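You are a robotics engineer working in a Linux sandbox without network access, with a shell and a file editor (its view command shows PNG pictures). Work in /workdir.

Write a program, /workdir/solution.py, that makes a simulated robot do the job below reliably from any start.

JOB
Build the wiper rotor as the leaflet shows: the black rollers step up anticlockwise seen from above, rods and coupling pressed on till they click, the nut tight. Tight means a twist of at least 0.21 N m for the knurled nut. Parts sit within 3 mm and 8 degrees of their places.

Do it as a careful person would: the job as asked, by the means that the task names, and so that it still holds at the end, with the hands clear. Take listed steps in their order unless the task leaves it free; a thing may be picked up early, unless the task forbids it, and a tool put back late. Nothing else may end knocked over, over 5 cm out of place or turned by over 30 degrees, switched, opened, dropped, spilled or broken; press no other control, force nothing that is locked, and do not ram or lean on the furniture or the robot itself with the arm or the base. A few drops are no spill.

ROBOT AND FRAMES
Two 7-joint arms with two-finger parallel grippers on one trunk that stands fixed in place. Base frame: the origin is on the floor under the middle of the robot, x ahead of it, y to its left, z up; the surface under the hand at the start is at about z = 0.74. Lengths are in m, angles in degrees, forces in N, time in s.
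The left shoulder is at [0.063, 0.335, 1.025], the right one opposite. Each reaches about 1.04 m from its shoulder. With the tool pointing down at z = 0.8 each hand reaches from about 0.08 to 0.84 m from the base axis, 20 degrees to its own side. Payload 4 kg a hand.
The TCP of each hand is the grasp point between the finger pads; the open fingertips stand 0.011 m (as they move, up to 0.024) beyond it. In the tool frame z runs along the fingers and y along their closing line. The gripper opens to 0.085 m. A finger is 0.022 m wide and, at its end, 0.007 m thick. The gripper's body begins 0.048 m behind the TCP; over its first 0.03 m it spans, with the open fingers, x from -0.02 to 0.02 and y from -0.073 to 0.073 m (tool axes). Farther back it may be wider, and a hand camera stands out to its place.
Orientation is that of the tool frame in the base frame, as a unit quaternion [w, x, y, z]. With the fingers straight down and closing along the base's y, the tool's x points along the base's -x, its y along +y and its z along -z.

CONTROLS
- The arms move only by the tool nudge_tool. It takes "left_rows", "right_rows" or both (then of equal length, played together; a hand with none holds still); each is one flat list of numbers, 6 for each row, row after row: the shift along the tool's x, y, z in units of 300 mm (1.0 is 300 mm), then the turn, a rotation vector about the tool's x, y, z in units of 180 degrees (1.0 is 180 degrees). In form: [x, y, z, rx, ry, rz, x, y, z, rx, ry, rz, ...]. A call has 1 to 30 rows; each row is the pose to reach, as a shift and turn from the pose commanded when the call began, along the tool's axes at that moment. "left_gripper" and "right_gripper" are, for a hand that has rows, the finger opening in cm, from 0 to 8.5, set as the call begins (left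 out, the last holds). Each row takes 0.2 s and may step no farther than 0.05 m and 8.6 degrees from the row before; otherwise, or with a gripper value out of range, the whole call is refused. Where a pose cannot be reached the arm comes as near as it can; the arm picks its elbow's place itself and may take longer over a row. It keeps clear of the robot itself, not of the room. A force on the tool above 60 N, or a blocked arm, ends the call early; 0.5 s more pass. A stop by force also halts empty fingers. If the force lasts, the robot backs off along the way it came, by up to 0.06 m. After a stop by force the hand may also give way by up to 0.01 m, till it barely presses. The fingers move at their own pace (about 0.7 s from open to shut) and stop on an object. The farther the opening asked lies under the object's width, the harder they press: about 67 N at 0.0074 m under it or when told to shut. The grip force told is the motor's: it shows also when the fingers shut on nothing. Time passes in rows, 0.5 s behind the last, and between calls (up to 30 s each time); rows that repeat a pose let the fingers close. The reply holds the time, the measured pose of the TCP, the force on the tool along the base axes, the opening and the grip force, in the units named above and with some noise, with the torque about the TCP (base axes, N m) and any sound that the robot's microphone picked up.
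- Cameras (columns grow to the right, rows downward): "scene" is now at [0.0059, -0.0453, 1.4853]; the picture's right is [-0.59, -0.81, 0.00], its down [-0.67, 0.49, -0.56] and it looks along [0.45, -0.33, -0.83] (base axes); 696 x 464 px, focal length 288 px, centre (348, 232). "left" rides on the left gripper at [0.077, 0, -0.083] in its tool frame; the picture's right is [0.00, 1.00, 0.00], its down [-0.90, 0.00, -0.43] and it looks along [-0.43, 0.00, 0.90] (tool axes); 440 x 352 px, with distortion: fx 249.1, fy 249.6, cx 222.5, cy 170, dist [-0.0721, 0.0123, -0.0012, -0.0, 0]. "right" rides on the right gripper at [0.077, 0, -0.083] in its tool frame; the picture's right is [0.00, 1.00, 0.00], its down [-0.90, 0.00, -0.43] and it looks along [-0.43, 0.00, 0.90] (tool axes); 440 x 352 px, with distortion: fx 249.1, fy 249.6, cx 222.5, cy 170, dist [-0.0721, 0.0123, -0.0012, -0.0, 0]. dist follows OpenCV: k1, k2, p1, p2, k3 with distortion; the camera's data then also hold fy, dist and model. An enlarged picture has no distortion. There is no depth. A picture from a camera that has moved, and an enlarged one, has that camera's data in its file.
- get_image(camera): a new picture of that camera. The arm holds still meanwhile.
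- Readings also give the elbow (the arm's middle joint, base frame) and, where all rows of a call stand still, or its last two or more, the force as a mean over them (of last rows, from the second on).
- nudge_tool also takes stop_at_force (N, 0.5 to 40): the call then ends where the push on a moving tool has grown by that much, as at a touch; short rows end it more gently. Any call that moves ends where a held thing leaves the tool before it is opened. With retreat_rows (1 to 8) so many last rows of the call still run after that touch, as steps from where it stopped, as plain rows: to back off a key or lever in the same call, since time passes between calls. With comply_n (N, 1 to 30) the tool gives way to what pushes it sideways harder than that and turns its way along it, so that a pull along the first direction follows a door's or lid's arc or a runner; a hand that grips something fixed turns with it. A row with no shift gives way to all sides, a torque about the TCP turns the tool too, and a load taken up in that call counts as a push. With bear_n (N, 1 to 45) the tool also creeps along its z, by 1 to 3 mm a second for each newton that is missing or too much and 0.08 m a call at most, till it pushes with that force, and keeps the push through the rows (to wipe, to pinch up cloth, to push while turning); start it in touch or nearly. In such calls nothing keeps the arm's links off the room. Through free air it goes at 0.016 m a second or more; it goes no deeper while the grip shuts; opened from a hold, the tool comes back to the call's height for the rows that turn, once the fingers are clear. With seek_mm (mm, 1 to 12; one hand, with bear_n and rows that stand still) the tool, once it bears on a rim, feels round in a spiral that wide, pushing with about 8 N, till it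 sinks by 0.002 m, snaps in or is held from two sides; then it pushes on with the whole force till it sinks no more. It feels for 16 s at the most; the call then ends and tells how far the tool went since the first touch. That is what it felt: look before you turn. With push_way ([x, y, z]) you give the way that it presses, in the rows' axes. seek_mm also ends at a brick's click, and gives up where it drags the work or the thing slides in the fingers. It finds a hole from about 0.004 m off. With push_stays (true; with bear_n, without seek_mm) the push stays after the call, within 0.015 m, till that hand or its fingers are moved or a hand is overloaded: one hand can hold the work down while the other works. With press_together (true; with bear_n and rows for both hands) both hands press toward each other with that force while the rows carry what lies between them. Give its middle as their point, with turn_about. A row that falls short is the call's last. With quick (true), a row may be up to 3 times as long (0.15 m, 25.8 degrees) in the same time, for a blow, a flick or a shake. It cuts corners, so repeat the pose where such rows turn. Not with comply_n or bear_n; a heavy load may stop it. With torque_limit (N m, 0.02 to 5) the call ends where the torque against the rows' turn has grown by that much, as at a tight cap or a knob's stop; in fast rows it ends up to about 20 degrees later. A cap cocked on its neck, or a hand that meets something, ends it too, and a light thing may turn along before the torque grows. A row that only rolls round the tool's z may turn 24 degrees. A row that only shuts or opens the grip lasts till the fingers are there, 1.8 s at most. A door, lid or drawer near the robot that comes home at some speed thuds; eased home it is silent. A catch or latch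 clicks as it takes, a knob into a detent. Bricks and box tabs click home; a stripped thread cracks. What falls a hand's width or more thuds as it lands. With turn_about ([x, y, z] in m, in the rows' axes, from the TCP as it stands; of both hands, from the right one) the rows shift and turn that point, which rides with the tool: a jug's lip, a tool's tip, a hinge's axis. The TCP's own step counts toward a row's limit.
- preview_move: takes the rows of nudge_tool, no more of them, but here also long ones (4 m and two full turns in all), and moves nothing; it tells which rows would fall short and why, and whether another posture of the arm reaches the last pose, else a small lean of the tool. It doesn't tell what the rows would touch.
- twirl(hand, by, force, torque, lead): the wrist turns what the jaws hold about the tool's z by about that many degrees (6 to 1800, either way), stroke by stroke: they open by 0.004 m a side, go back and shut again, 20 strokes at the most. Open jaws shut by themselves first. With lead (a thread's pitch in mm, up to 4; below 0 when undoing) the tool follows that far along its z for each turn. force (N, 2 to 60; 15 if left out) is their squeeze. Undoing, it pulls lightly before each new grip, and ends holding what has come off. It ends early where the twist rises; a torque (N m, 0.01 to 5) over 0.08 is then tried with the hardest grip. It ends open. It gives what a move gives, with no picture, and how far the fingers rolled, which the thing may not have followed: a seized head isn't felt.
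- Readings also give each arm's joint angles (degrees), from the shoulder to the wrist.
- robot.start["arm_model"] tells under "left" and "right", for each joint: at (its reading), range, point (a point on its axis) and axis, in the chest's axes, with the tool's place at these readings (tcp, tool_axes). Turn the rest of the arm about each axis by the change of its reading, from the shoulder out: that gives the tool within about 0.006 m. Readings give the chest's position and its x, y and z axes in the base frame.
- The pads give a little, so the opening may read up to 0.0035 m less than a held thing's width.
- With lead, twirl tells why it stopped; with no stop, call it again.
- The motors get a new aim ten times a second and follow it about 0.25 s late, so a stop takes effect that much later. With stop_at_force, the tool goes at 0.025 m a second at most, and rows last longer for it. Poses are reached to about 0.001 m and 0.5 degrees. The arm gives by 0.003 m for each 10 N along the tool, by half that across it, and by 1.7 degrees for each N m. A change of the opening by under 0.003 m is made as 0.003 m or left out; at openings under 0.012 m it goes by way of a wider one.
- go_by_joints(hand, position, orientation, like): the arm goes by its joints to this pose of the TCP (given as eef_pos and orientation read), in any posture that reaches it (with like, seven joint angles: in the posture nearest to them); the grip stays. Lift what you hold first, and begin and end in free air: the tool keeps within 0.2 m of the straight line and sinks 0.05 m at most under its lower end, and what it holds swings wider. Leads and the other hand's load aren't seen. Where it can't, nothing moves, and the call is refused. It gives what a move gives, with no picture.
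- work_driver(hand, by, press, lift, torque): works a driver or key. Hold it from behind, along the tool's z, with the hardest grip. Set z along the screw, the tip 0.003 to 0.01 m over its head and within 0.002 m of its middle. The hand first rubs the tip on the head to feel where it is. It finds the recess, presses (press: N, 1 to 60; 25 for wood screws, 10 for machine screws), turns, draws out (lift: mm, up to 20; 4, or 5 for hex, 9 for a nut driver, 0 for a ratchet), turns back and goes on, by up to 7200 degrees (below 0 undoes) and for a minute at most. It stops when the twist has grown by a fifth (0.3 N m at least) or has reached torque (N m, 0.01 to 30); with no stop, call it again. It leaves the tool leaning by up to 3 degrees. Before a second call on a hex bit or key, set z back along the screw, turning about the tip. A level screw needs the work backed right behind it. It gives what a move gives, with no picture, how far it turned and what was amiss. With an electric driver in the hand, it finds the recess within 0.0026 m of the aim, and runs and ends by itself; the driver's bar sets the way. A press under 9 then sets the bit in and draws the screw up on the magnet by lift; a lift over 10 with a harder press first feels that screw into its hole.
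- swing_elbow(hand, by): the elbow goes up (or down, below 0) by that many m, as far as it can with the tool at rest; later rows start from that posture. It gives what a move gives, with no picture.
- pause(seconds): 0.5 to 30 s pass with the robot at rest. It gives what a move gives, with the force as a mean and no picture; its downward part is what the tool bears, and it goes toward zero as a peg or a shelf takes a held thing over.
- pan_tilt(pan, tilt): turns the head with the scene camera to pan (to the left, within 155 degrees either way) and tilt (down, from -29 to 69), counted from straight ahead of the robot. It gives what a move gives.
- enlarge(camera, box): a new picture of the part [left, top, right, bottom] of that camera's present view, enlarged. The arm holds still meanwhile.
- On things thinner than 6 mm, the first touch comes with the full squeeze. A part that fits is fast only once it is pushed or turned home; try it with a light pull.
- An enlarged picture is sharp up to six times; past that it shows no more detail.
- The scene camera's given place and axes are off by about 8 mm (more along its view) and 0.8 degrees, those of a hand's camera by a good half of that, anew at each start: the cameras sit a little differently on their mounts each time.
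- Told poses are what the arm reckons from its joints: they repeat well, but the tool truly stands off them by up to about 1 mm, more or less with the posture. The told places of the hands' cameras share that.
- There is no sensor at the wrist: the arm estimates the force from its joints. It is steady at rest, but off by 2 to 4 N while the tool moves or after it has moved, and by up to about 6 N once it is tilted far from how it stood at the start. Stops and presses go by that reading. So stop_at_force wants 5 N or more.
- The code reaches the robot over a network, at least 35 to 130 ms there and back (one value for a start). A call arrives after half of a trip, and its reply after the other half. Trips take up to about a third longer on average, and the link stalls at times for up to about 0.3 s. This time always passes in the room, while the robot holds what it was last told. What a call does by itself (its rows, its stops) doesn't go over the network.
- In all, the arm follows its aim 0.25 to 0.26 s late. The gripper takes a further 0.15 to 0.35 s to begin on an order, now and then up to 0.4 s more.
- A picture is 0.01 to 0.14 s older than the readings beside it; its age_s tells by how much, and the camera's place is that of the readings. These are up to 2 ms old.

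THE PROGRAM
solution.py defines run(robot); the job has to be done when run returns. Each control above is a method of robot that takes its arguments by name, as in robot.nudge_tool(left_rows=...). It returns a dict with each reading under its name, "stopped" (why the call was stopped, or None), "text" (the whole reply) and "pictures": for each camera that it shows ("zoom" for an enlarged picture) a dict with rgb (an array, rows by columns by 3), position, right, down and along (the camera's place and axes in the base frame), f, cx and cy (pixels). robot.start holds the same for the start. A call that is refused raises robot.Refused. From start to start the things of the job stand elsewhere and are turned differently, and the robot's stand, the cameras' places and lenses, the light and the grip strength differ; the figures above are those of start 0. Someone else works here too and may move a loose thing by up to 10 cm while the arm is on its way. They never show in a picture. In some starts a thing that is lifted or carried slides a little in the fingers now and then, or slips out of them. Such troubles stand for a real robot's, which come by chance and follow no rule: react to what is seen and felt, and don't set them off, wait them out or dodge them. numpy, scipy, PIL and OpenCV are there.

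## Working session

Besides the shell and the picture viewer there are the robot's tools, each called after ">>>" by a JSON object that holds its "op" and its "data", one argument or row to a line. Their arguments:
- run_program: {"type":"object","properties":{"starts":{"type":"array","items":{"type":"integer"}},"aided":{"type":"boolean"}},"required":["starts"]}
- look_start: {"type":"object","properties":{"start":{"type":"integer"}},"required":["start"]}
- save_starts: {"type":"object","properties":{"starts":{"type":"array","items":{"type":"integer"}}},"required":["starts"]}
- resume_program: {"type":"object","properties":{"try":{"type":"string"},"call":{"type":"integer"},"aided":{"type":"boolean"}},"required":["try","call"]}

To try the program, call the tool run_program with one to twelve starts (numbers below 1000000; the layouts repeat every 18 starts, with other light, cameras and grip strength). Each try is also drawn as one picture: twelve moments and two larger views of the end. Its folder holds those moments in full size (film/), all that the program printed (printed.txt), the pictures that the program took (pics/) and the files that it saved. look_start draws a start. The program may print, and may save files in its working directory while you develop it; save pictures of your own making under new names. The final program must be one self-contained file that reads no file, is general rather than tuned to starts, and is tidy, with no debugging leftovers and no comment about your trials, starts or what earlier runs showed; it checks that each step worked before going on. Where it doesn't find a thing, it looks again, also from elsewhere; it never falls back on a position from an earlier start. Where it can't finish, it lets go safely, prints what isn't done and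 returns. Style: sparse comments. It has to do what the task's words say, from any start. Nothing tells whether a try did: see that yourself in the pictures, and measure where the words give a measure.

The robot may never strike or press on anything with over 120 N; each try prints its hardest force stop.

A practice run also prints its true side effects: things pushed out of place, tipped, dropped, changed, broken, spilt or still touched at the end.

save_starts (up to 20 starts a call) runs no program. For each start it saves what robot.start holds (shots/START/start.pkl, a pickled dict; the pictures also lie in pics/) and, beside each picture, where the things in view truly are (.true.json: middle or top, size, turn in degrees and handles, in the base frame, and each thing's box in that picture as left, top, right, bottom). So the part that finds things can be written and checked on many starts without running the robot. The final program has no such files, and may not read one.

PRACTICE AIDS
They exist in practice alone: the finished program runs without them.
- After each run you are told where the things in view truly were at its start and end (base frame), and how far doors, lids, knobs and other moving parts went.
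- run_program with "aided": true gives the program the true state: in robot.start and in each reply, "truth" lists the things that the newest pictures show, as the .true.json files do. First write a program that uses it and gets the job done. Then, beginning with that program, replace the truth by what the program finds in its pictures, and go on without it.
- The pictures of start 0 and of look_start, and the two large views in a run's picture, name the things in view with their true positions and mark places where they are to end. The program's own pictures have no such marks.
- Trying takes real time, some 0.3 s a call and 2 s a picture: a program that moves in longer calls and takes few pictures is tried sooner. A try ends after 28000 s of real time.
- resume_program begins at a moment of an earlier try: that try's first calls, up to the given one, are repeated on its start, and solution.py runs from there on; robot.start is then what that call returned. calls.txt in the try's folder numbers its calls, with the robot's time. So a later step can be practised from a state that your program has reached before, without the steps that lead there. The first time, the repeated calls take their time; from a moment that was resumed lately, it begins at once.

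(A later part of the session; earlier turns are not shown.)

```bash
cd /workdir && cat src/a_geom.py src/b_vision.py
```

```text
"""Builds the wiper rotor with the right arm, guided by its hand camera.

Lengths are in mm and angles in degrees; the robot's own units appear only in Hand.
"""
from itertools import product

import cv2
import numpy as np
from scipy.optimize import least_squares
from scipy.spatial import cKDTree
from scipy.spatial.transform import Rotation

UP = np.array([0.0, 0.0, 1.0])
BENCH = 740.0


class Trouble(Exception):
    """A step did not work; it may be tried again."""


class GiveUp(Exception):
    """The job cannot be carried on."""


def vec(*values):
    return np.array(values, float)


def norm(v):
    return float(np.linalg.norm(v))


def price(option):
    return option[0]


def wrap(angle, period=360.0):
    return (angle + period / 2) % period - period / 2


def bearing(v):
    return float(np.degrees(np.arctan2(v[1], v[0])))


def heading(angle):
    return vec(np.cos(np.radians(angle)), np.sin(np.radians(angle)), 0)


def turn(v):
    return Rotation.from_rotvec(v, degrees=True).as_matrix()


def turn_of(R):
    return Rotation.from_matrix(R).as_rotvec(degrees=True)


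def tool_axes(yaw, tilt=0.0):
    """Fingers down and leaning towards yaw by tilt; the camera is on the side opposite to yaw."""
    return turn(UP * yaw) @ turn([0, -tilt, 0]) @ np.diag([-1.0, 1.0, -1.0])


class Pose:
    def __init__(self, p=(0, 0, 0), R=np.eye(3)):
        self.p, self.R = np.array(p, float), R

    def __call__(self, points):
        return np.asarray(points) @ self.R.T + self.p

    def __mul__(self, other):
        return Pose(self(other.p), self.R @ other.R)

    def inverse(self):
        return Pose(-self.p @ self.R, self.R.T)

    def local(self, points):
        return (np.asarray(points) - self.p) @ self.R

    def shifted(self, d):
        return Pose(self.p + d, self.R)

    def varied(self, x):
        return Pose(self.p + self.R @ x[:3], self.R @ turn(x[3:]))

    @property
    def yaw(self):
        return bearing(self.R[:, 0])

    @property
    def lean(self):
        return float(np.degrees(np.arccos(np.clip(self.R[2, 2], -1, 1))))


def upright(p, yaw=0.0):
    return Pose(p, turn(UP * yaw))


def circle(x, y, z, r, n):
    a = np.linspace(0, 2 * np.pi, n, endpoint=False)
    out = np.stack([np.cos(a), np.sin(a), 0 * a], 1)
    return vec(x, y, z) + r * out, np.cross(UP, out)


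def segment(a, b, step):
    a, b = vec(*a), vec(*b)
    t = np.linspace(0, 1, max(2, int(norm(b - a) / step) + 1))[:, None]
    return a + t * (b - a), (b - a) / norm(b - a) + 0 * t


class Shape:
    """Circular rims (x, y, z, r), upright cylinders (x, y, z0, z1, r) and straight edges.

    Walls show their sides as edges; cores only hide what is behind them.
    """

    def __init__(self, rims=(), walls=(), cores=(), lines=()):
        self.rims, self.walls, self.cores, self.lines = list(rims), list(walls), list(cores), list(lines)

    def __add__(self, other):
        return Shape(self.rims + other.rims, self.walls + other.walls,
                     self.cores + other.cores, self.lines + other.lines)

    def at(self, x, y, z):
        def move(cylinders):
            return [(a + x, b + y, z0 + z, z1 + z, r) for a, b, z0, z1, r in cylinders]
        return Shape([(a + x, b + y, c + z, r) for a, b, c, r in self.rims], move(self.walls), move(self.cores),
                     [(vec(*a) + (x, y, z), vec(*b) + (x, y, z)) for a, b in self.lines])

    def solid(self):
        return Shape(cores=self.walls + self.cores)

    def hides(self, points, eye):
        hidden = np.zeros(len(points), bool)
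        d = eye - points
        d[np.abs(d[:, 2]) < 1e-6, 2] = 1e-6
        for x, y, z0, z1, r in self.walls + self.cores:
            ends = np.clip((vec(z0 + 0.3, z1 - 0.3) - points[:, 2:]) / d[:, 2:], 0, 1)
            t0, t1 = ends.min(1), ends.max(1)
            o = points[:, :2] - (x, y)
            t = np.clip(-(o * d[:, :2]).sum(1) / ((d[:, :2] ** 2).sum(1) + 1e-9), t0, t1)
            hidden |= (np.linalg.norm(o + t[:, None] * d[:, :2], axis=1) < r - 0.3) & (t1 > t0)
        return hidden

    def outline(self, eye):
        """The edge points seen from eye, and the edges' directions."""
        curves = [circle(*rim, int(np.clip(4 * rim[3], 24, 120))) for rim in self.rims]
        curves += [segment(a, b, 2.5) for a, b in self.lines]
        for x, y, z0, z1, r in self.walls:
            d = eye[:2] - (x, y)
            half = np.degrees(np.arccos(min(1.0, r / max(norm(d), 1e-6))))
            for side in (-1, 1):
                foot = vec(x, y, 0) + r * heading(bearing(d) + side * half)
                curves.append(segment(foot + UP * (z0 + 0.9), foot + UP * (z1 - 0.9), 2.5))
        points, along = np.vstack([c[0] for c in curves]), np.vstack([c[1] for c in curves])
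        seen = ~self.hides(points, eye)
        return points[seen], along[seen]

    def tops(self):
        """Points round the top of each cylinder, for keeping clear of it."""
        return np.vstack([circle(x, y, z1, r, int(np.clip(r, 8, 40)))[0] for x, y, _, z1, r in self.walls + self.cores])


def sleeve(height, radius, bore):
    return Shape([(0, 0, height, radius - 0.5), (0, 0, height, bore), (0, 0, 0.3, radius)],
                 [(0, 0, 0, height, radius)])


def marks(shape):
    """The part of the shape's outline that tells how it is turned."""
    return Shape([rim for rim in shape.rims if rim[0] or rim[1]], shape.walls, shape.cores)


PITCH_RADIUS = 44.0
SOCKETS = [PITCH_RADIUS * heading(120 * k) for k in range(3)]
SOCKET_TOP = 20.0
SHOULDER = 123.0
SHAFT_TOP = 192.0
ROD_FOOT = 4.5
COUPLING_FOOT = 178.0
THREAD_PITCH = 1.75
RUN_DOWN = 2160.0       # about how far the nut turns till it meets the dish
RACK_TOP = 30.0
RACK_SLOTS = [vec(0, y, 0) for y in (60, 0, -60)]


def spider_shape():
    shape = Shape([(0, 0, 20, 14.3), (0, 0, 20, 7.25)], cores=[(0, 0, 0, 20, 15)])
    for s in SOCKETS:
        side = np.cross(UP, s) * 5.5 / PITCH_RADIUS
        shape += Shape([(*s[:2], 8, 11), (*s[:2], 8, 5.6)], cores=[(*s[:2], 0, 8, 11), (*0.55 * s[:2], 0, 8, 5.5)],
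                       lines=[(0.4 * s + k * side + 8 * UP, 0.75 * s + k * side + 8 * UP) for k in (-1, 1)])
    return shape


def turned(*steps, top=(), bottom=()):
    """A round part as seen from any side: its steps (z0, z1, r) and the radii of further rims on its end faces."""
    rims = [(0, 0, z, r - 0.4) for z0, z1, r in steps for z in (z0, z1)]
    rims += [(0, 0, steps[-1][1], r) for r in top] + [(0, 0, 0, r) for r in bottom]
    return Shape(rims, [(0, 0, *step) for step in steps])


class Kind:
    def __init__(self, label, count, height, width, pinch, shape, body, colour, face=0, least=0.6, slide=0):
        self.label, self.count, self.height, self.width, self.shape = label, count, height, width, shape
        self.pinch = pinch      # height of the fingertips over its foot
        self.body = body        # its shape once it has fallen over
        self.colour = colour    # ranges of lightness and yellowness against the mat
        self.face = face        # radius of a circle on the top face, where its colour is read
        self.least = least      # how well its edges have to match
        self.slide = slide      # how far it may slide down its rod once let go
        self.keyed = not slide  # it has a right way up
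        self.hull = np.vstack([shape.tops(), shape.tops() * (1, 1, 0)])

    def at_rest(self, spot, yaw, lean):
        """Its pose over spot when it stands (lean 0), lies (90), is upside down (180) or leans."""
        R = turn(UP * yaw) @ turn([0, lean, 0])
        return Pose(spot + UP * (abs(R[2, 0]) * self.width + abs(R[2, 2]) * self.height) / 2 - R[:, 2] * self.height / 2, R)

    def width_at(self, grip):
        """Its width between the pads when grip is its pose in the tool's frame."""
        return self.height if abs(grip.R[1, 2]) > 0.7 else self.width


STEEL, YELLOW = ((-0.6, 3), (-0.4, 0.1)), ((-0.5, 3), (0.2, 3))
ROD_SHAPE = Shape([(0, 0, 135, 2.5), (0, 0, 0.5, 5)], [(0, 0, 0, 129, 5)], [(0, 0, 129, 135, 3)])
ROD = Kind('guide rod', 3, 135, 10, 103, ROD_SHAPE, ROD_SHAPE, STEEL)
RING = Kind('thrust ring', 3, 9, 22, 0.5, Shape([(0, 0, 9, 10.5), (0, 0, 9, 6.5)], cores=[(0, 0, 0, 9, 11)]),
            turned((0, 9, 11), top=[6.5], bottom=[6.5]), ((0, 3), (0.03, 0.7)), 8.5, slide=65)
BLACK = Kind('black roller', 3, 20, 26, 3, sleeve(20, 13, 7.5), turned((0, 20, 13), top=[7.5], bottom=[7.5]),
             ((-4, 0.3), (-0.45, 0.1)), 10, 0.42, slide=55)
WHITE = Kind('white roller', 6, 36, 26, 14, sleeve(36, 13, 7.5), turned((0, 36, 13), top=[7.5], bottom=[7.5]),
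             ((0.35, 3), (-0.4, 0.05)), 10, 0.7, slide=45)
SPIDER = Kind('top spider', 1, 20, 30, 10, spider_shape(), None, STEEL, 11, 0.5)
DISH = Kind('distributor dish', 1, 14, 54, 1.2,
            Shape([(0, 0, 12, 27), (0, 0, 12, 24.4), (0, 0, 14, 12), (0, 0, 14, 7.25)], cores=[(0, 0, 0, 12, 27), (0, 0, 0, 14, 12)]),
            turned((0, 12, 27), (12, 14, 12), top=[7.25], bottom=[7.25]), STEEL, 9.6, 0.5)
NUT = Kind('knurled nut', 1, 17, 32, 5, Shape([(0, 0, 17, 15.3), (0, 0, 17, 6.25)], cores=[(0, 0, 0, 17, 16)]),
           turned((0, 5, 11), (5, 17, 15.8), top=[6.25], bottom=[6.25]), YELLOW, 11, 0.7)
BAND = Shape([(0, 0, 8, 17), (0, 0, 12, 17)])
COUPLING = Kind('coupling', 1, 22, 34, 5, Shape([(0, 0, 22, 16.4), (0, 0, 0.1, 17)], [(0, 0, 0, 21.5, 17)]) + BAND,
                turned((0, 22, 17), bottom=[5]) + BAND, YELLOW, 4, 0.7)
LOOSE = [RING, BLACK, WHITE, SPIDER, DISH, NUT, COUPLING]

DISC = Shape([(0, 0, 12, 60)], cores=[(0, 0, 0, 12, 60)])
SHAFT = Shape(cores=[(0, 0, 12, 20, 15), (0, 0, 20, SHOULDER, 10.3), (0, 0, SHOULDER, 156, 7.3),
                     (0, 0, 156, 174, 6.3), (0, 0, 174, SHAFT_TOP, 5)])
BOSSES = Shape([(x, y, SOCKET_TOP, r) for x, y, _ in SOCKETS for r in (10.5, 6.7)],
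               cores=[(x, y, 12, SOCKET_TOP, 11) for x, y, _ in SOCKETS])
RACK = Shape(cores=[(0, y, 0, RACK_TOP, 19) for y in range(-60, 61, 15)],
             lines=[((x, -75, RACK_TOP), (x, 75, RACK_TOP)) for x in (-19, 19)]
             + [((-15, y, RACK_TOP), (15, y, RACK_TOP)) for y in (-79.5, 79.5)])


# From the rack's middle: the wall, the taped-off area, the logger and the places where a part may be put down.
WALL, TAPE = -240.0, 395.0
WORK_AREA = vec(-415, -235, -50), vec(70, 380, 50)
LOGGER = np.array([(x, y, 100) for x in range(-170, 0, 20) for y in range(480, 600, 20)], float)
SPOTS = np.array([(x, y, 0) for x in range(-370, -60, 30) for y in range(-160, 360, 30)], float)
# From the right end of its foot.
LEAFLET = np.array([(0.52 * z - 4, y, z) for y in range(-8, 450, 18) for z in range(0, 290, 18)])

# ---------------------------------------------------------------- seeing

MOUNT = Pose((76.7, 0, -83.0), np.stack([vec(0, 1, 0), vec(-0.9026, 0, -0.4305), vec(-0.4305, 0, 0.9026)], 1))
FRAME = (440, 352)
LENS_F, LENS_CENTRE = 249.3, vec(222.5, 170)


def sample(image, uv, how=cv2.INTER_LINEAR):
    return cv2.remap(image, uv.astype(np.float32), None, how, borderMode=cv2.BORDER_CONSTANT)


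def edge_field(log_image, valid=None):
    """Edge directions as doubled angles, near unit length at every clear edge."""
    gx = cv2.Sobel(log_image, cv2.CV_32F, 1, 0) / 8
    gy = cv2.Sobel(log_image, cv2.CV_32F, 0, 1) / 8
    field = np.dstack([(gx * gx - gy * gy).sum(2), (2 * gx * gy).sum(2)])
    power = np.linalg.norm(field, axis=2)
    floor = 12 * np.median(power if valid is None else power[valid]) + 2e-4
    field /= (power + floor)[..., None]
    return field if valid is None else field * valid[..., None]


def doubled(normals):
    return np.stack([normals[:, 0] ** 2 - normals[:, 1] ** 2, 2 * normals[:, 0] * normals[:, 1]], 1)


def screened(screens, points, eye):
    """Which points are hidden behind any of the screens (shape, pose)."""
    return sum((shape.hides(pose.local(points), pose.local(eye)) for shape, pose in screens), np.zeros(len(points))) > 0


class View:
    """An undistorted picture from the hand camera."""

    def __init__(self, picture, trim):
        axes = np.stack([picture['right'], picture['down'], picture['along']], 1)
        self.told = Pose(1000 * np.asarray(picture['position']), Rotation.from_matrix(axes).as_matrix())
        self.tool = self.told * MOUNT.inverse()
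        self.eye = self.told.varied(trim)
        self.f, self.centre = picture['f'], vec(picture['cx'], picture['cy']) - 0.5
        self.rgb = np.ascontiguousarray(picture['rgb'][..., :3])
        self.log = cv2.GaussianBlur(np.log(self.rgb.astype(np.float32) + 20), (0, 0), 0.8)
        self.field = edge_field(self.log)
        self.noise = float(np.median(np.linalg.norm(np.diff(self.log, axis=1), axis=2)))
        self.boxes = np.zeros((0, 2, 3))
        green = self.rgb[::2, ::2][self.log[::2, ::2, 1] - self.log[::2, ::2, 0] > 0.09]
        self.mat = np.median(green, axis=0) if len(green) > 200 else vec(60, 85, 70)

    def pixel(self, points):
        d = self.eye.local(points)
        return d[..., :2] / np.maximum(d[..., 2:], 1.0) * self.f + self.centre

    def ground(self, uv, z):
        uv = np.asarray(uv, float)
        d = np.concatenate([(uv - self.centre) / self.f, np.ones(uv.shape[:-1] + (1,))], -1) @ self.eye.R.T
        return self.eye.p + d * (z - self.eye.p[2]) / np.minimum(d[..., 2:], -0.2)

    def scale(self, point):
        return self.f / max(self.eye.local(point)[2], 1.0)

    def shows(self, points, margin=4):
        """Which points are in the picture and not behind the gripper."""
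        uv = self.pixel(points)
        inside = (uv > margin).all(-1) & (uv < vec(*self.rgb.shape[1::-1]) - margin).all(-1)
        eye = self.tool.local(self.eye.p)
        d = self.tool.local(points) - eye + 1e-9
        for low, high in self.boxes:
            a, b = (low - eye) / d, (high - eye) / d
            enter, leave = np.minimum(a, b).max(-1), np.maximum(a, b).min(-1)
            inside &= ~((enter < leave) & (enter < 1) & (leave > 0))
        return inside

    def outline(self, shape, pose, screens=()):
        points, along = shape.outline(pose.local(self.eye.p))
        seen = self.shows(pose(points)) & ~screened(screens, pose(points), self.eye.p)
        return points[seen], along[seen]

    def normals(self, pose, points, along):
        uv = self.pixel(pose(points))
        t = self.pixel(pose(points + 0.1 * along)) - uv
        t /= np.linalg.norm(t, axis=1)[:, None] + 1e-12
        return uv, t[:, ::-1] * (1, -1)

    def edges(self, pose, points, along, reach):
        """The nearest clear edge across each outline point: its pixel, the normal and a weight."""
        uv, n = self.normals(pose, points, along)
        if not len(uv):
            return uv, n, np.zeros(0)
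        k = np.arange(-np.ceil(reach) - 1.5, np.ceil(reach) + 1.6, 0.5)
        line = uv[:, None] + n[:, None] * k[:, None]
        profile = sum(sample(self.log, line + a * n[:, None, ::-1] * (1, -1), cv2.INTER_CUBIC) for a in (-1.5, 0, 1.5)) / 3
        g, k = np.linalg.norm(profile[:, 2:] - profile[:, :-2], axis=2), k[1:-1]
        least = max(0.025, 2.2 * self.noise)
        peak = (g[:, 1:-1] >= g[:, 2:]) & (g[:, 1:-1] > g[:, :-2]) & (g[:, 1:-1] > least) & (g[:, 1:-1] < 3)
        merit = peak * np.sqrt(g[:, 1:-1]) * np.exp(-0.5 * (k[1:-1] / reach) ** 2)
        i, j = np.arange(len(uv)), merit.argmax(1) + 1
        a, b, c = g[i, j - 1], g[i, j], g[i, j + 1]
        found = merit.max(1) > 0
        offset = found * (k[j] + 0.25 * np.clip((a - c) / np.minimum(a - 2 * b + c, -1e-9), -2, 2))
        return uv + n * offset[:, None], n, found * np.minimum(1, b / (3 * least))

    def support(self, shape, pose, screens=(), slack=0.5):
        """The share of the visible outline that has an edge within slack."""
        points, along = self.outline(shape, pose, screens)
        if len(points) < 10:
            return 0.0
        limit = max(1.0, slack * self.scale(pose(points.mean(0))))
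        uv, n, w = self.edges(pose, points, along, limit)
        aligned = (sample(self.field, uv[None])[0] * doubled(n)).sum(1) > 0.1
        return float(np.mean((w > 0) & aligned & (np.linalg.norm(uv - self.pixel(pose(points)), axis=1) < limit)))

    def covered(self, screens, widest=50):
        """1 where a pixel shows any of the screens; cylinders of a wider radius, like the disc, don't count."""
        mask = np.zeros(self.rgb.shape[:2], np.uint8)
        for shape, pose in screens:
            for x, y, z0, z1, r in shape.walls + shape.cores:
                rims = pose(np.vstack([circle(x, y, z, r + 1, 16)[0] for z in (z0, z1)]))
                if r < widest:
                    cv2.fillConvexPoly(mask, cv2.convexHull(np.clip(self.pixel(rims), -3000, 3000).astype(np.int32)), 1)
        return mask

    def blurred(self, step, point, masked=()):
        """The edge field, softened for a search in such steps, without the edges of the masked things."""
        return cv2.GaussianBlur(self.field * (1 - self.covered(masked))[..., None], (0, 0), max(0.5, 0.4 * step * self.scale(point)))

    def scores(self, field, pose, points, along, shifts):
        """How well the outline matches the field at each of the shifts."""
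        n = doubled(self.normals(pose, points, along)[1])
        return (sample(field, self.pixel(pose(points)[None] + shifts[:, None])) * n).sum(2).mean(1)

    def search(self, shape, poses, shifts, step, screens=(), masked=()):
        """The best match among the poses, each tried with all the shifts."""
        field, best, merit = self.blurred(step, poses[0].p, masked), poses[0], -np.inf
        for pose in poses:
            points, along = self.outline(shape, pose, screens)
            if len(points) < 10:
                continue
            score = self.scores(field, pose, points, along, shifts)
            if score.max() > merit:
                best, merit = pose.shifted(shifts[score.argmax()]), score.max()
        return best

    def green(self, points):
        """Which points are as green as the mat."""
        colour = sample(self.log, self.pixel(points))
        return colour[..., 1] - colour[..., 0] > 0.45 * np.log((self.mat[1] + 20) / (self.mat[0] + 20))

    def colour(self, points):
        """The median colour of those points that can be seen."""
        points = points[self.shows(points, 1)]
        if len(points) < 3:
            return None
        return np.median(sample(self.rgb, self.pixel(points)[None])[0], axis=0)


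def grid(a, b, reach_a, reach_b, step):
    i, j = np.meshgrid(np.arange(-(reach_a // step), reach_a // step + 1), np.arange(-(reach_b // step), reach_b // step + 1))
    return step * (i.reshape(-1, 1) * vec(*a) + j.reshape(-1, 1) * vec(*b))


def level_grid(reach, step):
    return grid((1, 0, 0), (0, 1, 0), reach, reach, step)


def fit(views, shape, pose, spread, reach=2.0, screens=(), trim=None, trim_spread=None, prior=None):
    """Settles the pose on the edges in the views; spread is how far each of its six numbers may go from prior.

    With trim, the camera's mounting error is fitted too and returned as well.
    """
    prior = prior or pose
    sigma = np.maximum(np.concatenate([spread, [] if trim is None else trim_spread]), 1e-3)
    start = prior.inverse() * pose
    x = np.concatenate([start.p, turn_of(start.R), [] if trim is None else trim])

    def place(x):
        if trim is not None:
            for view in views:
                view.eye = view.told.varied(x[6:])
        return prior.varied(x[:6])

    def project(x):
        now = place(x)
        return np.vstack([view.pixel(now(points)) for view, (points, _) in zip(views, outlines)])

    widest = max(2.0, reach * views[0].scale(pose.p))
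    for pixels in np.geomspace(widest, 1.5, 5):
        now = place(x)
        outlines = [view.outline(shape, now, screens) for view in views]
        uv, n, w = map(np.concatenate, zip(*[view.edges(now, *o, pixels) for view, o in zip(views, outlines)]))
        if w.sum() < 5:
            break
        base = project(x)
        J = np.stack([((project(x + 0.01 * e) - base) * n).sum(1) * 100 for e in np.eye(len(x))], 1) * sigma
        r0, step, soft = ((base - uv) * n).sum(1), np.zeros(len(x)), max(0.5, pixels / 3)
        for _ in range(4):
            weight = 0.1 * w / (soft ** 2 + (r0 + J @ step) ** 2)
            step = -np.linalg.solve(J.T @ (J * weight[:, None]) + np.eye(len(x)), J.T @ (weight * r0) + x / sigma)
        x = x + sigma * step
    return place(x) if trim is None else (place(x), x[6:])


def raster(view, z, step):
    """A level grid of points that covers the picture."""
    h, w = view.rgb.shape[:2]
    corners = view.ground([(0, 0), (w, 0), (0, h), (w, h)], z)
    low = np.maximum(corners.min(0), view.eye.p - 480)
    high = np.minimum(corners.max(0), view.eye.p + 480)
    x, y = np.meshgrid(np.arange(low[0], high[0], step), np.arange(low[1], high[1], step))
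    return np.dstack([x, y, z + 0 * x])


def peaks(score, least, apart):
    return np.argwhere((score > least) & (score >= cv2.dilate(score, np.ones((apart, apart), np.uint8))))


class TopView:
    """A picture redrawn as from straight above, true to scale (1 px = 1 mm) at one height."""

    def __init__(self, view, z):
        self.points = raster(view, z, 1)
        (h, w), (rows, columns) = view.rgb.shape[:2], self.points.shape[:2]
        self.valid = np.repeat(np.repeat(view.shows(self.points[::4, ::4]), 4, 0), 4, 1)[:rows, :columns]
        self.valid = cv2.erode(self.valid.astype(np.uint8), np.ones((5, 5), np.uint8)) > 0
        blur = 0.5 * view.scale(view.ground((w / 2, h / 2), z))
        source = cv2.GaussianBlur(view.log, (0, 0), blur) if blur > 0.6 else view.log
        self.field = edge_field(sample(source, view.pixel(self.points)), self.valid if self.valid.any() else None)

    def match(self, points, along, least):
        """Places where the outline, seen from above, matches at least that well."""
        half = int(np.abs(points[:, :2]).max()) + 3
        kernel = np.zeros((2 * half + 1, 2 * half + 1, 2), np.float32)
        cell = np.round(points[:, :2]).astype(int) + half
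        np.add.at(kernel, (cell[:, 1], cell[:, 0]), -doubled(along) / len(points))
        score = sum(cv2.filter2D(self.field[..., c], -1, kernel[..., c], borderType=cv2.BORDER_CONSTANT) for c in (0, 1))
        return [(float(score[i, j]), self.points[i, j]) for i, j in peaks(score, least, 13)]


def flat_outline(shape, z):
    """The shape's edges at about that height, closely sampled."""
    curves = [circle(*rim, int(8 * rim[3])) for rim in shape.rims if abs(rim[2] - z) < 1]
    curves += [segment(a, b, 1) for a, b in shape.lines if abs(a[2] - z) < 1]
    return np.vstack([c[0] for c in curves]), np.vstack([c[1] for c in curves])
```

```bash
cd /workdir && cat src/c_find.py src/d_hand.py
```

```text
# ---------------------------------------------------------------- finding

class Part:
    def __init__(self, kind, pose, merit=1.0):
        self.kind, self.pose, self.merit = kind, pose, merit

    @property
    def rest(self):
        return 90 * round(self.pose.lean / 90)

    @property
    def askew(self):
        """Whether it leans on something or lies on top of it."""
        return abs(self.pose.lean - self.rest) > 6 or abs(self.points[:, 2].min() - BENCH) > 6

    @property
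    def standing(self):
        return not self.rest and not self.askew

    @property
    def screen(self):
        return self.kind.body if self.rest else self.kind.shape, self.pose

    @property
    def middle(self):
        return self.pose(self.kind.height / 2 * UP)

    @property
    def points(self):
        levels = np.linspace(0, 1, 2 + self.kind.height // 14 * bool(self.rest))
        return self.pose(np.vstack([self.kind.shape.tops() * (1, 1, t) for t in levels]))

    def reversed(self):
        return Part(self.kind, self.pose * Pose(self.kind.height * UP, turn([0, 180, 0])), self.merit)


def suits(kind, colour, mat, shade=0.0):
    """Whether the colours are the part's, judged against the mat's; shade is how much darker they may be."""
    ratio = np.log((colour + 3.0) / (mat + 3))
    light, red, yellow = ratio.mean(-1), ratio[..., 0] - ratio[..., 1], ratio[..., 1] - ratio[..., 2]
    (darkest, lightest), (bluest, yellowest) = kind.colour
    return (red > 0.05) & (darkest - shade <= light) & (light <= lightest) & (bluest <= yellow) & (yellow <= yellowest)


def has_colour(view, kind, pose):
    if pose.lean < 20 and kind is ROD:
        return True
    rims = [(1, kind.face)] if pose.lean < 20 else [(t, 0.28 * kind.width) for t in (0.2, 0.5, 0.8)]
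    colour = view.colour(pose(np.vstack([circle(0, 0, t * kind.height, r, 24)[0] for t, r in rims])))
    return colour is not None and suits(kind, colour, view.mat, 0 if pose.lean < 20 else 0.4)


def mat_share(view, points):
    """The share of the visible points that show the mat."""
    points = points[view.shows(points, 1)]
    return float(view.green(points[None]).mean()) if len(points) > 4 else 0.0


def best_yaw(view, shape, p, screens=()):
    pose = view.search(shape, [upright(p, a) for a in range(0, 120, 4)], level_grid(2, 1), 2, screens)
    return fit([view], shape, pose, (3, 3, 0, 0, 0, 5), screens=screens)


def sight_rotor(view, shape):
    found = []
    for _, p in TopView(view, BENCH + 12).match(*flat_outline(DISC, 12), 0.25):
        pose = best_yaw(view, shape, vec(p[0], p[1], BENCH))
        if view.shows(pose(np.array(SOCKETS) + 12 * UP)).all():
            found.append((view.support(shape, pose, slack=0.8), pose))
    return max(found, key=lambda f: f[0], default=(0.0, None))


def sight_rack(view):
    top, found = TopView(view, BENCH + RACK_TOP), []
    points, along = flat_outline(RACK, RACK_TOP)
    for yaw in range(-9, 10, 3):
        R = turn(UP * yaw)
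        found += [(score, upright((p[0], p[1], BENCH), yaw)) for score, p in top.match(points @ R.T, along @ R.T, 0.3)]
    for score, pose in sorted(found, key=lambda f: -f[0]):
        face = pose(grid((1, 0, 0), (0, 1, 0), 12, 72, 6) + RACK_TOP * UP)
        if view.shows(face).all() and mat_share(view, face) < 0.3 and mat_share(view, pose(segment((-45, -70, 0), (-45, 70, 0), 5)[0])) > 0.4:
            return score, fit([view], RACK, pose, (3, 3, 0, 0, 0, 3))
    return 0.0, None


def sight_leaflet(views, rack):
    """The right end of the leaflet's foot, where paper begins behind the rack."""
    along = np.arange(200, -180, -3.0)

    def paper(line, depth):
        points, votes = line(np.c_[depth + 0 * along, along, 0 * along]), 0 * along
        for view in views:
            colour = sample(view.rgb, view.pixel(points)[None])[0].astype(float)
            votes += view.shows(points) * np.sign(colour[:, 0] - 1.8 * view.mat[0])
        return np.sign(votes)

    best = (60, rack * upright((35, -110, 0)))
    for line in (rack * upright((x, 0, 0), yaw) for x in range(25, 85, 3) for yaw in range(-6, 7, 3)):
        gain = np.cumsum(2 * paper(line, 4) - paper(line, -4))
        if gain.max() > best[0]:
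            best = (gain.max(), line * upright((0, along[gain.argmax()], 0)))
    return best[1]


def sight_parts(view, kinds):
    """The parts of these kinds that stand on the mat."""
    found, tops = [], {}
    for kind in kinds:
        level = kind.shape.rims[0][2]
        if level not in tops:
            tops[level] = TopView(view, BENCH + level)
        for score, p in tops[level].match(*flat_outline(kind.shape, level), kind.least):
            pose = upright((p[0], p[1], BENCH))
            if not has_colour(view, kind, pose) or mat_share(view, pose(circle(0, 0, 0, kind.width / 2 + 12, 36)[0])) < 0.3:
                continue
            if kind is SPIDER:
                pose = best_yaw(view, kind.shape, pose.p)
                if view.support(Shape(kind.shape.rims[2:]), pose, slack=0.8) < 0.5:
                    continue
            found.append(Part(kind, pose, score))
    return found


def patches(view, kind, rest, screens):
    """Poses at which a patch that isn't mat, nor any known thing, has the size of the fallen part."""
    points = raster(view, BENCH + (kind.width if rest == 90 else kind.height) / 2, 2)
    odd, known = ~view.green(points), np.zeros(points.shape[:2], np.uint8)
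    known[odd] = screened(screens, view.ground(view.pixel(points[odd]), BENCH), view.eye.p)
    known = cv2.dilate(known, np.ones((5, 5), np.uint8)) > 0
    field = (view.shows(points) * np.where(odd, ~known, -1)).astype(np.float32)
    half = (max(kind.height, kind.width) + 30) // 4
    x, y = 2.0 * np.mgrid[-half:half + 1, -half:half + 1][::-1]
    yaws, scores = range(0, 180, 180 if rest == 180 else 3 if kind is ROD else 15), []
    for c, s, _ in map(heading, yaws):
        beyond = np.hypot(x, y) - kind.width / 2 if rest == 180 else \
            np.maximum(abs(c * x + s * y) - kind.height / 2, abs(c * y - s * x) - kind.width / 2)
        inner, outer = beyond < -0.5, (beyond > 3) & (beyond < 8)
        scores.append(cv2.filter2D(field, -1, inner / inner.sum() - 0.6 * outer / outer.sum(), borderType=cv2.BORDER_CONSTANT))
    best, score = np.argmax(scores, axis=0), np.max(scores, axis=0)
    found = sorted(peaks(score, 0.7 if kind is ROD else 0.9, half | 1), key=lambda cell: -score[tuple(cell)])
    return [kind.at_rest(vec(*points[i, j, :2], BENCH), yaws[best[i, j]], rest) for i, j in found[:6]]


def blotches(view, kind, screens):
    """Rough guesses at a part that is half hidden or on the disc: blobs of its colour that nothing known accounts for."""
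    points = raster(view, BENCH + 18, 2)
    uv, blob = view.pixel(points), kind.width / 8
    odd = view.shows(points) & ~view.green(points) & suits(kind, sample(view.rgb, uv), view.mat)
    scores = []
    for widest in (50, 100):
        field = (odd & (sample(view.covered(screens, widest), uv) == 0)).astype(np.float32)
        scores.append(cv2.GaussianBlur(field, (0, 0), blob) - 1.3 * cv2.GaussianBlur(field, (0, 0), 4 * blob))
    score = np.max(scores, axis=0)
    return [Part(kind, upright(points[i, j] - kind.height / 2 * UP), score[i, j] / 2) for i, j in peaks(score, 0.2, 15)]


def rated(views, kind, pose, screens):
    return Part(kind, pose, np.mean([view.support(kind.body, pose, screens, slack=0.7) for view in views]))


def settle(views, kind, spot, yaw, rest, screens, reach):
    """The part in that rest that best fits the views near spot."""
    turns = [0] if rest != 90 else range(-4, 5) if kind is ROD else range(-24, 25, 6)
    poses, shifts = [kind.at_rest(spot, yaw + a, rest) for a in turns], level_grid(reach, 1)
    spread = (1, 3, 3, 4, 0.5, 0) if rest == 90 else (3, 3, 1, 0, 0, 0)
    starts = [view.search(kind.body, poses, shifts, 1, screens, screens if reach > 20 else ()) for view in views]
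    found = [rated(views, kind, fit(views, kind.body, start, spread, screens=screens), screens) for start in starts]
    return max(found, key=lambda part: part.merit)


def settle_askew(views, kind, spot, yaw, screens):
    """The part that best fits all the views near spot, at any lean and height."""
    if kind is ROD:
        ways = product(yaw + np.arange(-14, 15, 2), range(66, 115, 4))
    else:
        ways = [(yaw, lean) for lean in range(0, 181 if kind.keyed else 91, 15)
                for yaw in np.arange(0, 360, 15 / max(np.sin(np.radians(lean)), 0.04))]
    shifts = np.vstack([level_grid(24, 3) + z * UP for z in range(-15, 28, 3)])
    fields, starts = [view.blurred(3, spot, screens) for view in views], []
    for pose in (kind.at_rest(spot, *way) for way in ways):
        score = 0
        for view, field in zip(views, fields):
            points, along = kind.body.outline(pose.local(view.eye.p))
            every = 1 + len(points) // 70
            score += view.scores(field, pose, points[::every], along[::every], shifts)
        starts.append((-score.max(), pose.shifted(shifts[score.argmax()])))
    starts = sorted(starts, key=price)[:8]
    poses = [fit(views, kind.body, pose, (3, 3, 3, 8, 8, 0), reach=2.5, screens=screens) for _, pose in starts]
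    found = [rated(views, kind, pose, screens) for pose in poses]
    return max(found, key=lambda part: (part.points[:, 2].min() > BENCH - 4, evidence(views, part, screens)))


def credible(views, part):
    """Whether it has its colour; a lying rod must have mat on both sides, or any straight edge would pass for one."""
    sides = [part.pose(segment((0, y, 0), (0, y, ROD.height), 4)[0]) for y in (-11, 11) if part.kind is ROD and part.rest]
    return any(has_colour(view, part.kind, part.pose) for view in views) \
        and all(max(mat_share(view, side) for view in views) > 0.25 for side in sides)


def sight_fallen(view, kind, screens):
    """The parts of this kind that lie on their side or upside down."""
    found = []
    for rest in (90, 180) if kind in (DISH, NUT, COUPLING) else (90,) if kind.body else ():
        for pose in patches(view, kind, rest, screens):
            if has_colour(view, kind, pose):
                spot = vec(*Part(kind, pose).middle[:2], BENCH)
                found.append(settle([view], kind, spot, bearing(pose.R[:, 2]), rest, screens, 5))
    return [part for part in found if part.merit > 0.45 and credible([view], part)]


def evidence(views, part, screens):
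    """How many more of the part's edge points are seen in the views than missed."""
    body, pose = part.kind.body, part.pose
    return sum(len(view.outline(body, pose, screens)[0]) * (2 * view.support(body, pose, screens, slack=0.7) - 1) for view in views)


def taper(view, end, axis):
    """From 1 if the end from which a lying rod runs along axis is pointed, to -1 if it is blunt."""
    side = np.cross(axis, view.eye.p - end)
    along, across = np.meshgrid(np.arange(-7, 22, 0.25), np.arange(-10, 10, 0.25))
    points = end + along[..., None] * axis + across[..., None] * side / norm(side)
    red = sample(view.log[..., 0] - view.log[..., 1], view.pixel(points))
    mat, steel = np.median(red[abs(across) > 8.5]), np.median(red[(abs(across) < 2) & (along > 8)])
    widths = (red > (mat + steel) / 2).sum(0) / 4
    full = np.median(widths[-30:])
    narrowing = ((widths > 0.2 * full) & (widths < 0.85 * full)).sum() / 4
    return np.clip(narrowing - 2.7, -1, 1) if view.shows(points).all() and 7 < full < 11.5 and narrowing < 6 else 0


def pointing(views, rod):
    """The lying rod with its tip at the pointed end."""
    axis = rod.pose.R[:, 2]
    vote = sum(taper(view, rod.pose(ROD.height * UP), -axis) - taper(view, rod.pose.p, axis) for view in views)
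    return rod if vote >= 0 else rod.reversed()


def identify(views, part, screens):
    """The part as it rests about there, or None."""
    kind, spot, yaw = part.kind, vec(*part.middle[:2], BENCH), bearing(part.pose.R[:, 2])
    if kind is ROD:
        best = settle(views, kind, spot, yaw, part.rest, screens, 20 if part.rest else 60)
    else:
        ways = [(0, 0)] + [(0, 180)] * kind.keyed + [(yaw, 90) for yaw in range(0, 360 if kind.keyed else 180, 45)]
        best = max((settle(views, kind, spot, *way, screens, 20) for way in ways), key=lambda p: evidence(views, p, screens))
    if best.merit < 0.85 and len(views) > 1 and (kind is not ROD or part.rest):
        other = settle_askew(views, kind, spot, yaw, screens)
        if other.askew and other.merit > best.merit + 0.04 and other.points[:, 2].min() > BENCH - 4:
            best = other
    if best.merit > (0.6 if kind in (ROD, DISH) else 0.7) + 0.1 * (len(views) == 1) and credible(views, best):
        return pointing(views, best) if kind is ROD and best.rest else best
    return None


def distinct(sightings, screens):
    """One part for each thing in the sightings (part, view); what only overlaps a better one is left out."""
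    parts, screens = [], list(screens)
    for part, view in sorted(sightings, key=lambda s: -s[0].merit - (s[0].kind in (SPIDER, DISH))):
        same = [p for p in parts if p.kind is part.kind and norm(p.middle - part.middle) < 15]
        behind = view.ground(view.pixel(part.middle if part.rest else part.pose(part.kind.height * UP)), BENCH)[None]
        if same:
            same[0].merit = min(same[0].merit + 0.08, 1.0)
        elif not screened(screens, behind, view.eye.p)[0]:
            parts.append(part)
            screens.append(part.screen)
    return parts

# ---------------------------------------------------------------- moving

SHOULDERS = {'right': vec(60, -330, 1025), 'left': vec(60, 330, 1025)}
UPPER_ARM, FOREARM, WRIST_TO_TCP = 420.8, 314.3, 309.5
PALM = -48.0


def tip_reach(opening):
    """How far the fingertips stand beyond the TCP."""
    return float(np.interp(opening, [0, 26, 42, 54, 70, 85], [24, 23.2, 21.6, 19.7, 16, 11]))


def gripper_boxes(opening):
    half, tip = opening / 2, tip_reach(opening)
    boxes = [((-14, -42, -105), (14, 42, PALM)), ((-38, -38, -300), (38, 38, -104)),
             ((-57, -21, -129), (-30, 21, -87)), ((63, -17, -123), (103, 17, -86)),
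             ((30, -8, -134), (70, 8, -107)), ((30, -46, -170), (86, 46, -137)), ((-65, -65, -380), (65, 65, -230))]
    finger = [((-11, half, tip - 38), (11, half + 7.5, tip)), ((-9, half + 7, tip - 42), (9, half + 13.5, tip - 6)),
              ((-14.5, half, tip - 47), (14.5, half + 16, tip - 38)), ((-14.5, half, tip - 60), (14.5, half + 37, tip - 46)),
              ((-20, min(half, 14), -90), (20, half + 15, tip - 60)), ((-12, 40, -98), (12, max(70, half + 40), tip - 66))]
    for (x0, y0, z0), (x1, y1, z1) in finger:
        boxes += [((x0, y0, z0), (x1, y1, z1)), ((x0, -y1, z0), (x1, -y0, z1))]
    return np.array(boxes, float)


def posture(tool):
    """With the elbow up: shoulder-to-wrist distance, the wrist's bend and its roll (joint 7)."""
    d = tool.p - WRIST_TO_TCP * tool.R[:, 2] - SHOULDERS['right']
    span = norm(d)
    inner = np.arccos(np.clip((span ** 2 + FOREARM ** 2 - UPPER_ARM ** 2) / (2 * span * FOREARM), -1, 1))
    pitch = np.arcsin(d[2] / span) - inner
    forearm = np.cos(pitch) * heading(bearing(d)) + np.sin(pitch) * UP
    hinge = tool.R.T @ np.cross(forearm, tool.R[:, 2])
    bend = np.degrees(np.arccos(np.clip(forearm @ tool.R[:, 2], -1, 1)))
    swivel = np.degrees(np.arccos(np.clip(tool.R @ hinge @ heading(bearing(d) + 90) / (norm(hinge) + 1e-9), -1, 1)))
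    return span, bend, float(np.degrees(np.arctan2(hinge[0], -hinge[1]))), swivel


class Chain:
    """The arm's joints, from the robot's own model."""

    def __init__(self, start, side):
        model, chest = start['arm_model'][side], 1000 * vec(*start['chest position'])
        self.at, self.axes = vec(*model['at']), np.array(model['axis'])
        self.points = 1000 * np.array(model['point']) + chest
        self.tool = Pose(1000 * vec(*model['tcp']) + chest, Rotation.from_matrix(np.array(model['tool_axes']).T).as_matrix())

    def forward(self, angles):
        pose, points, axes = Pose(), [], []
        for point, axis, angle in zip(self.points, self.axes, angles - self.at):
            points.append(pose(point))
            axes.append(pose.R @ axis)
            R = turn(axis * angle)
            pose = pose * Pose(point - R @ point, R)
        return pose * self.tool, np.array(points), np.array(axes)

    def solve(self, goal):
        """Joint angles for a pose, with the elbow up."""
        angles = vec(bearing(goal.p - self.points[0]), 25, 0, 85, 0, 70, posture(goal)[2])
        free = [0, 1, 3, 4, 5, 6]
        for _ in range(40):
            tool, points, axes = self.forward(angles)
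            error = np.r_[goal.p - tool.p, 300 * np.radians(turn_of(goal.R @ tool.R.T))]
            J = np.vstack([np.cross(axes, tool.p - points).T, 300 * axes.T])[:, free]
            step = np.degrees(np.linalg.solve(J.T @ J + 100 * np.eye(6), J.T @ error))
            angles[free] += step * min(1, 15 / (np.abs(step).max() + 1e-9))
            if np.abs(step).max() < 0.05:
                break
        return angles

    def swing(self, start, goal):
        """The tool's poses as all the joints turn evenly from start to goal."""
        count = 2 + int(max(np.abs(goal - start)[:6].max() / 2.5, abs(goal[6] - start[6]) / 8))
        return [self.forward(angles)[0] for angles in np.linspace(start, goal, count)]


def eased(poses, pace=1.0):
    """Rows along a path of closely spaced poses, starting and ending gently."""
    costs = [max(norm(b.p - a.p) / 45, norm(turn_of(a.R.T @ b.R)) / 7.8, 1e-6) for a, b in zip(poses, poses[1:])]
    marks = np.r_[0, np.cumsum(costs)] / pace
    count = int(np.ceil(max(1.35 * marks[-1], min(3, 8 * marks[-1]), 1)))
    speed = np.minimum(1, np.minimum(np.arange(count) + 0.8, count - np.arange(count) - 0.2) / (0.25 * count))
    rows = []
    for mark in np.cumsum(speed) / speed.sum() * marks[-1]:
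        i = min(np.searchsorted(marks, mark), len(poses) - 1)
        a, b, t = poses[i - 1], poses[i], (mark - marks[i - 1]) / (marks[i] - marks[i - 1])
        rows.append(Pose(a.p + t * (b.p - a.p), a.R @ turn(t * turn_of(a.R.T @ b.R))))
    return rows


class Hand:
    def __init__(self, robot, side):
        self.robot, self.side = robot, side
        self.chain = Chain(robot.start, side)
        self.bias = np.zeros(3)
        self.trim = np.zeros(6)
        self.heard = ''
        self.read(robot.start)
        self.aim = self.tool

    def read(self, reply):
        w, x, y, z = reply[self.side + '_orientation']
        self.reply = reply
        self.tool = Pose(1000 * vec(*reply[self.side + '_eef_pos']) + self.bias, Rotation.from_quat([x, y, z, w]).as_matrix())
        self.opening = 1000 * reply[self.side + '_opening']
        self.force = vec(*reply[self.side + '_force'])
        self.torque = vec(*reply[self.side + '_ft_torque'])
        self.joints = vec(*reply[self.side + '_joint angles'])
        self.heard += ' '.join(line for line in reply['text'].splitlines() if line.startswith('heard'))
        return reply['stopped']

    def play(self, rows, grip=None, onward=False, **options):
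        """Goes through the poses, one a row; returns why it was stopped, or None.

        With onward they count from the last row instead of from the tool, which gives way under load.
        """
        if grip is not None:
            options[self.side + '_gripper'] = float(np.clip(grip, 0, 85)) / 10
        if not onward:
            self.aim = self.tool
        for first in range(0, len(rows), 30):
            numbers, last = [], np.zeros(3)
            for pose in rows[first:first + 30]:
                step = self.aim.inverse() * pose
                short = turn_of(step.R)
                last = min(short, short * (1 - 360 / max(norm(short), 1e-6)), key=lambda v: norm(v - last))
                numbers += [float(v) for v in np.r_[step.p / 300, last / 180]]
            stopped = self.read(self.robot.nudge_tool(**{self.side + '_rows': numbers}, **options))
            if stopped:
                return stopped
            self.aim = pose
        return None

    def go(self, goal, pace=1.0, rest=0, **options):
        return self.play(eased([self.tool, goal], pace) + [goal] * rest, **options)

    def grip(self, opening):
        return self.play([self.tool] * 2, grip=opening)

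    def bear(self, force, rows=(), **options):
        """Presses straight down with that force."""
        return self.play(rows or [self.tool] * 4, bear_n=force, push_way=[float(v) for v in -UP @ self.tool.R], **options)

    def unload(self):
        self.bear(2, [self.tool] * 6)

    def let_go(self, opening):
        """Takes the push off first, so that the hand doesn't dive as the fingers open."""
        if self.force[2] > 5:
            self.unload()
        self.grip(opening)

    def jump(self, goal):
        """Goes by the joints, which keeps the elbow up; rows would swing it towards the wall as the wrist rolls."""
        x, y, z, w = Rotation.from_matrix(goal.R).as_quat()
        return self.read(self.robot.go_by_joints(
            hand=self.side, position=[float(v) for v in (goal.p - self.bias) / 1000],
            orientation=[float(v) for v in (w, x, y, z)], like=[float(v) for v in self.chain.solve(goal)]))

    def raise_elbow(self, wall):
        if 1000 * self.reply[self.side + '_elbow'][1] < wall + 140:
            self.read(self.robot.swing_elbow(hand=self.side, by=0.15))

    def snap(self, box):
        view = View(self.robot.enlarge(camera=self.side, box=[int(round(v)) for v in box])['pictures']['zoom'], self.trim)
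        view.boxes = np.delete(gripper_boxes(self.opening), range(1, 7), 0)
        self.bias = self.bias + view.tool.p - self.tool.p
        self.tool = view.tool
        return view

    def look(self, points, margin=10.0):
        """An enlarged picture that holds the points, with margin round them."""
        d = (self.tool * MOUNT.varied(self.trim)).local(np.atleast_2d(points))
        depth = np.maximum(d[:, 2:], 30)
        uv = d[:, :2] / depth
        uv = LENS_CENTRE + LENS_F * uv / (1 + 0.06 * np.minimum((uv ** 2).sum(1, keepdims=True), 1))
        pad = margin * LENS_F / depth
        low, high = np.clip((uv - pad).min(0), 0, FRAME), np.clip((uv + pad).max(0), 0, FRAME)
        size = vec(*FRAME) * np.clip(((high - low) / FRAME).max(), 0.2, 1)
        low = np.clip((low + high - size) / 2, 0, FRAME - size)
        return self.snap([*low, *(low + size)])
```

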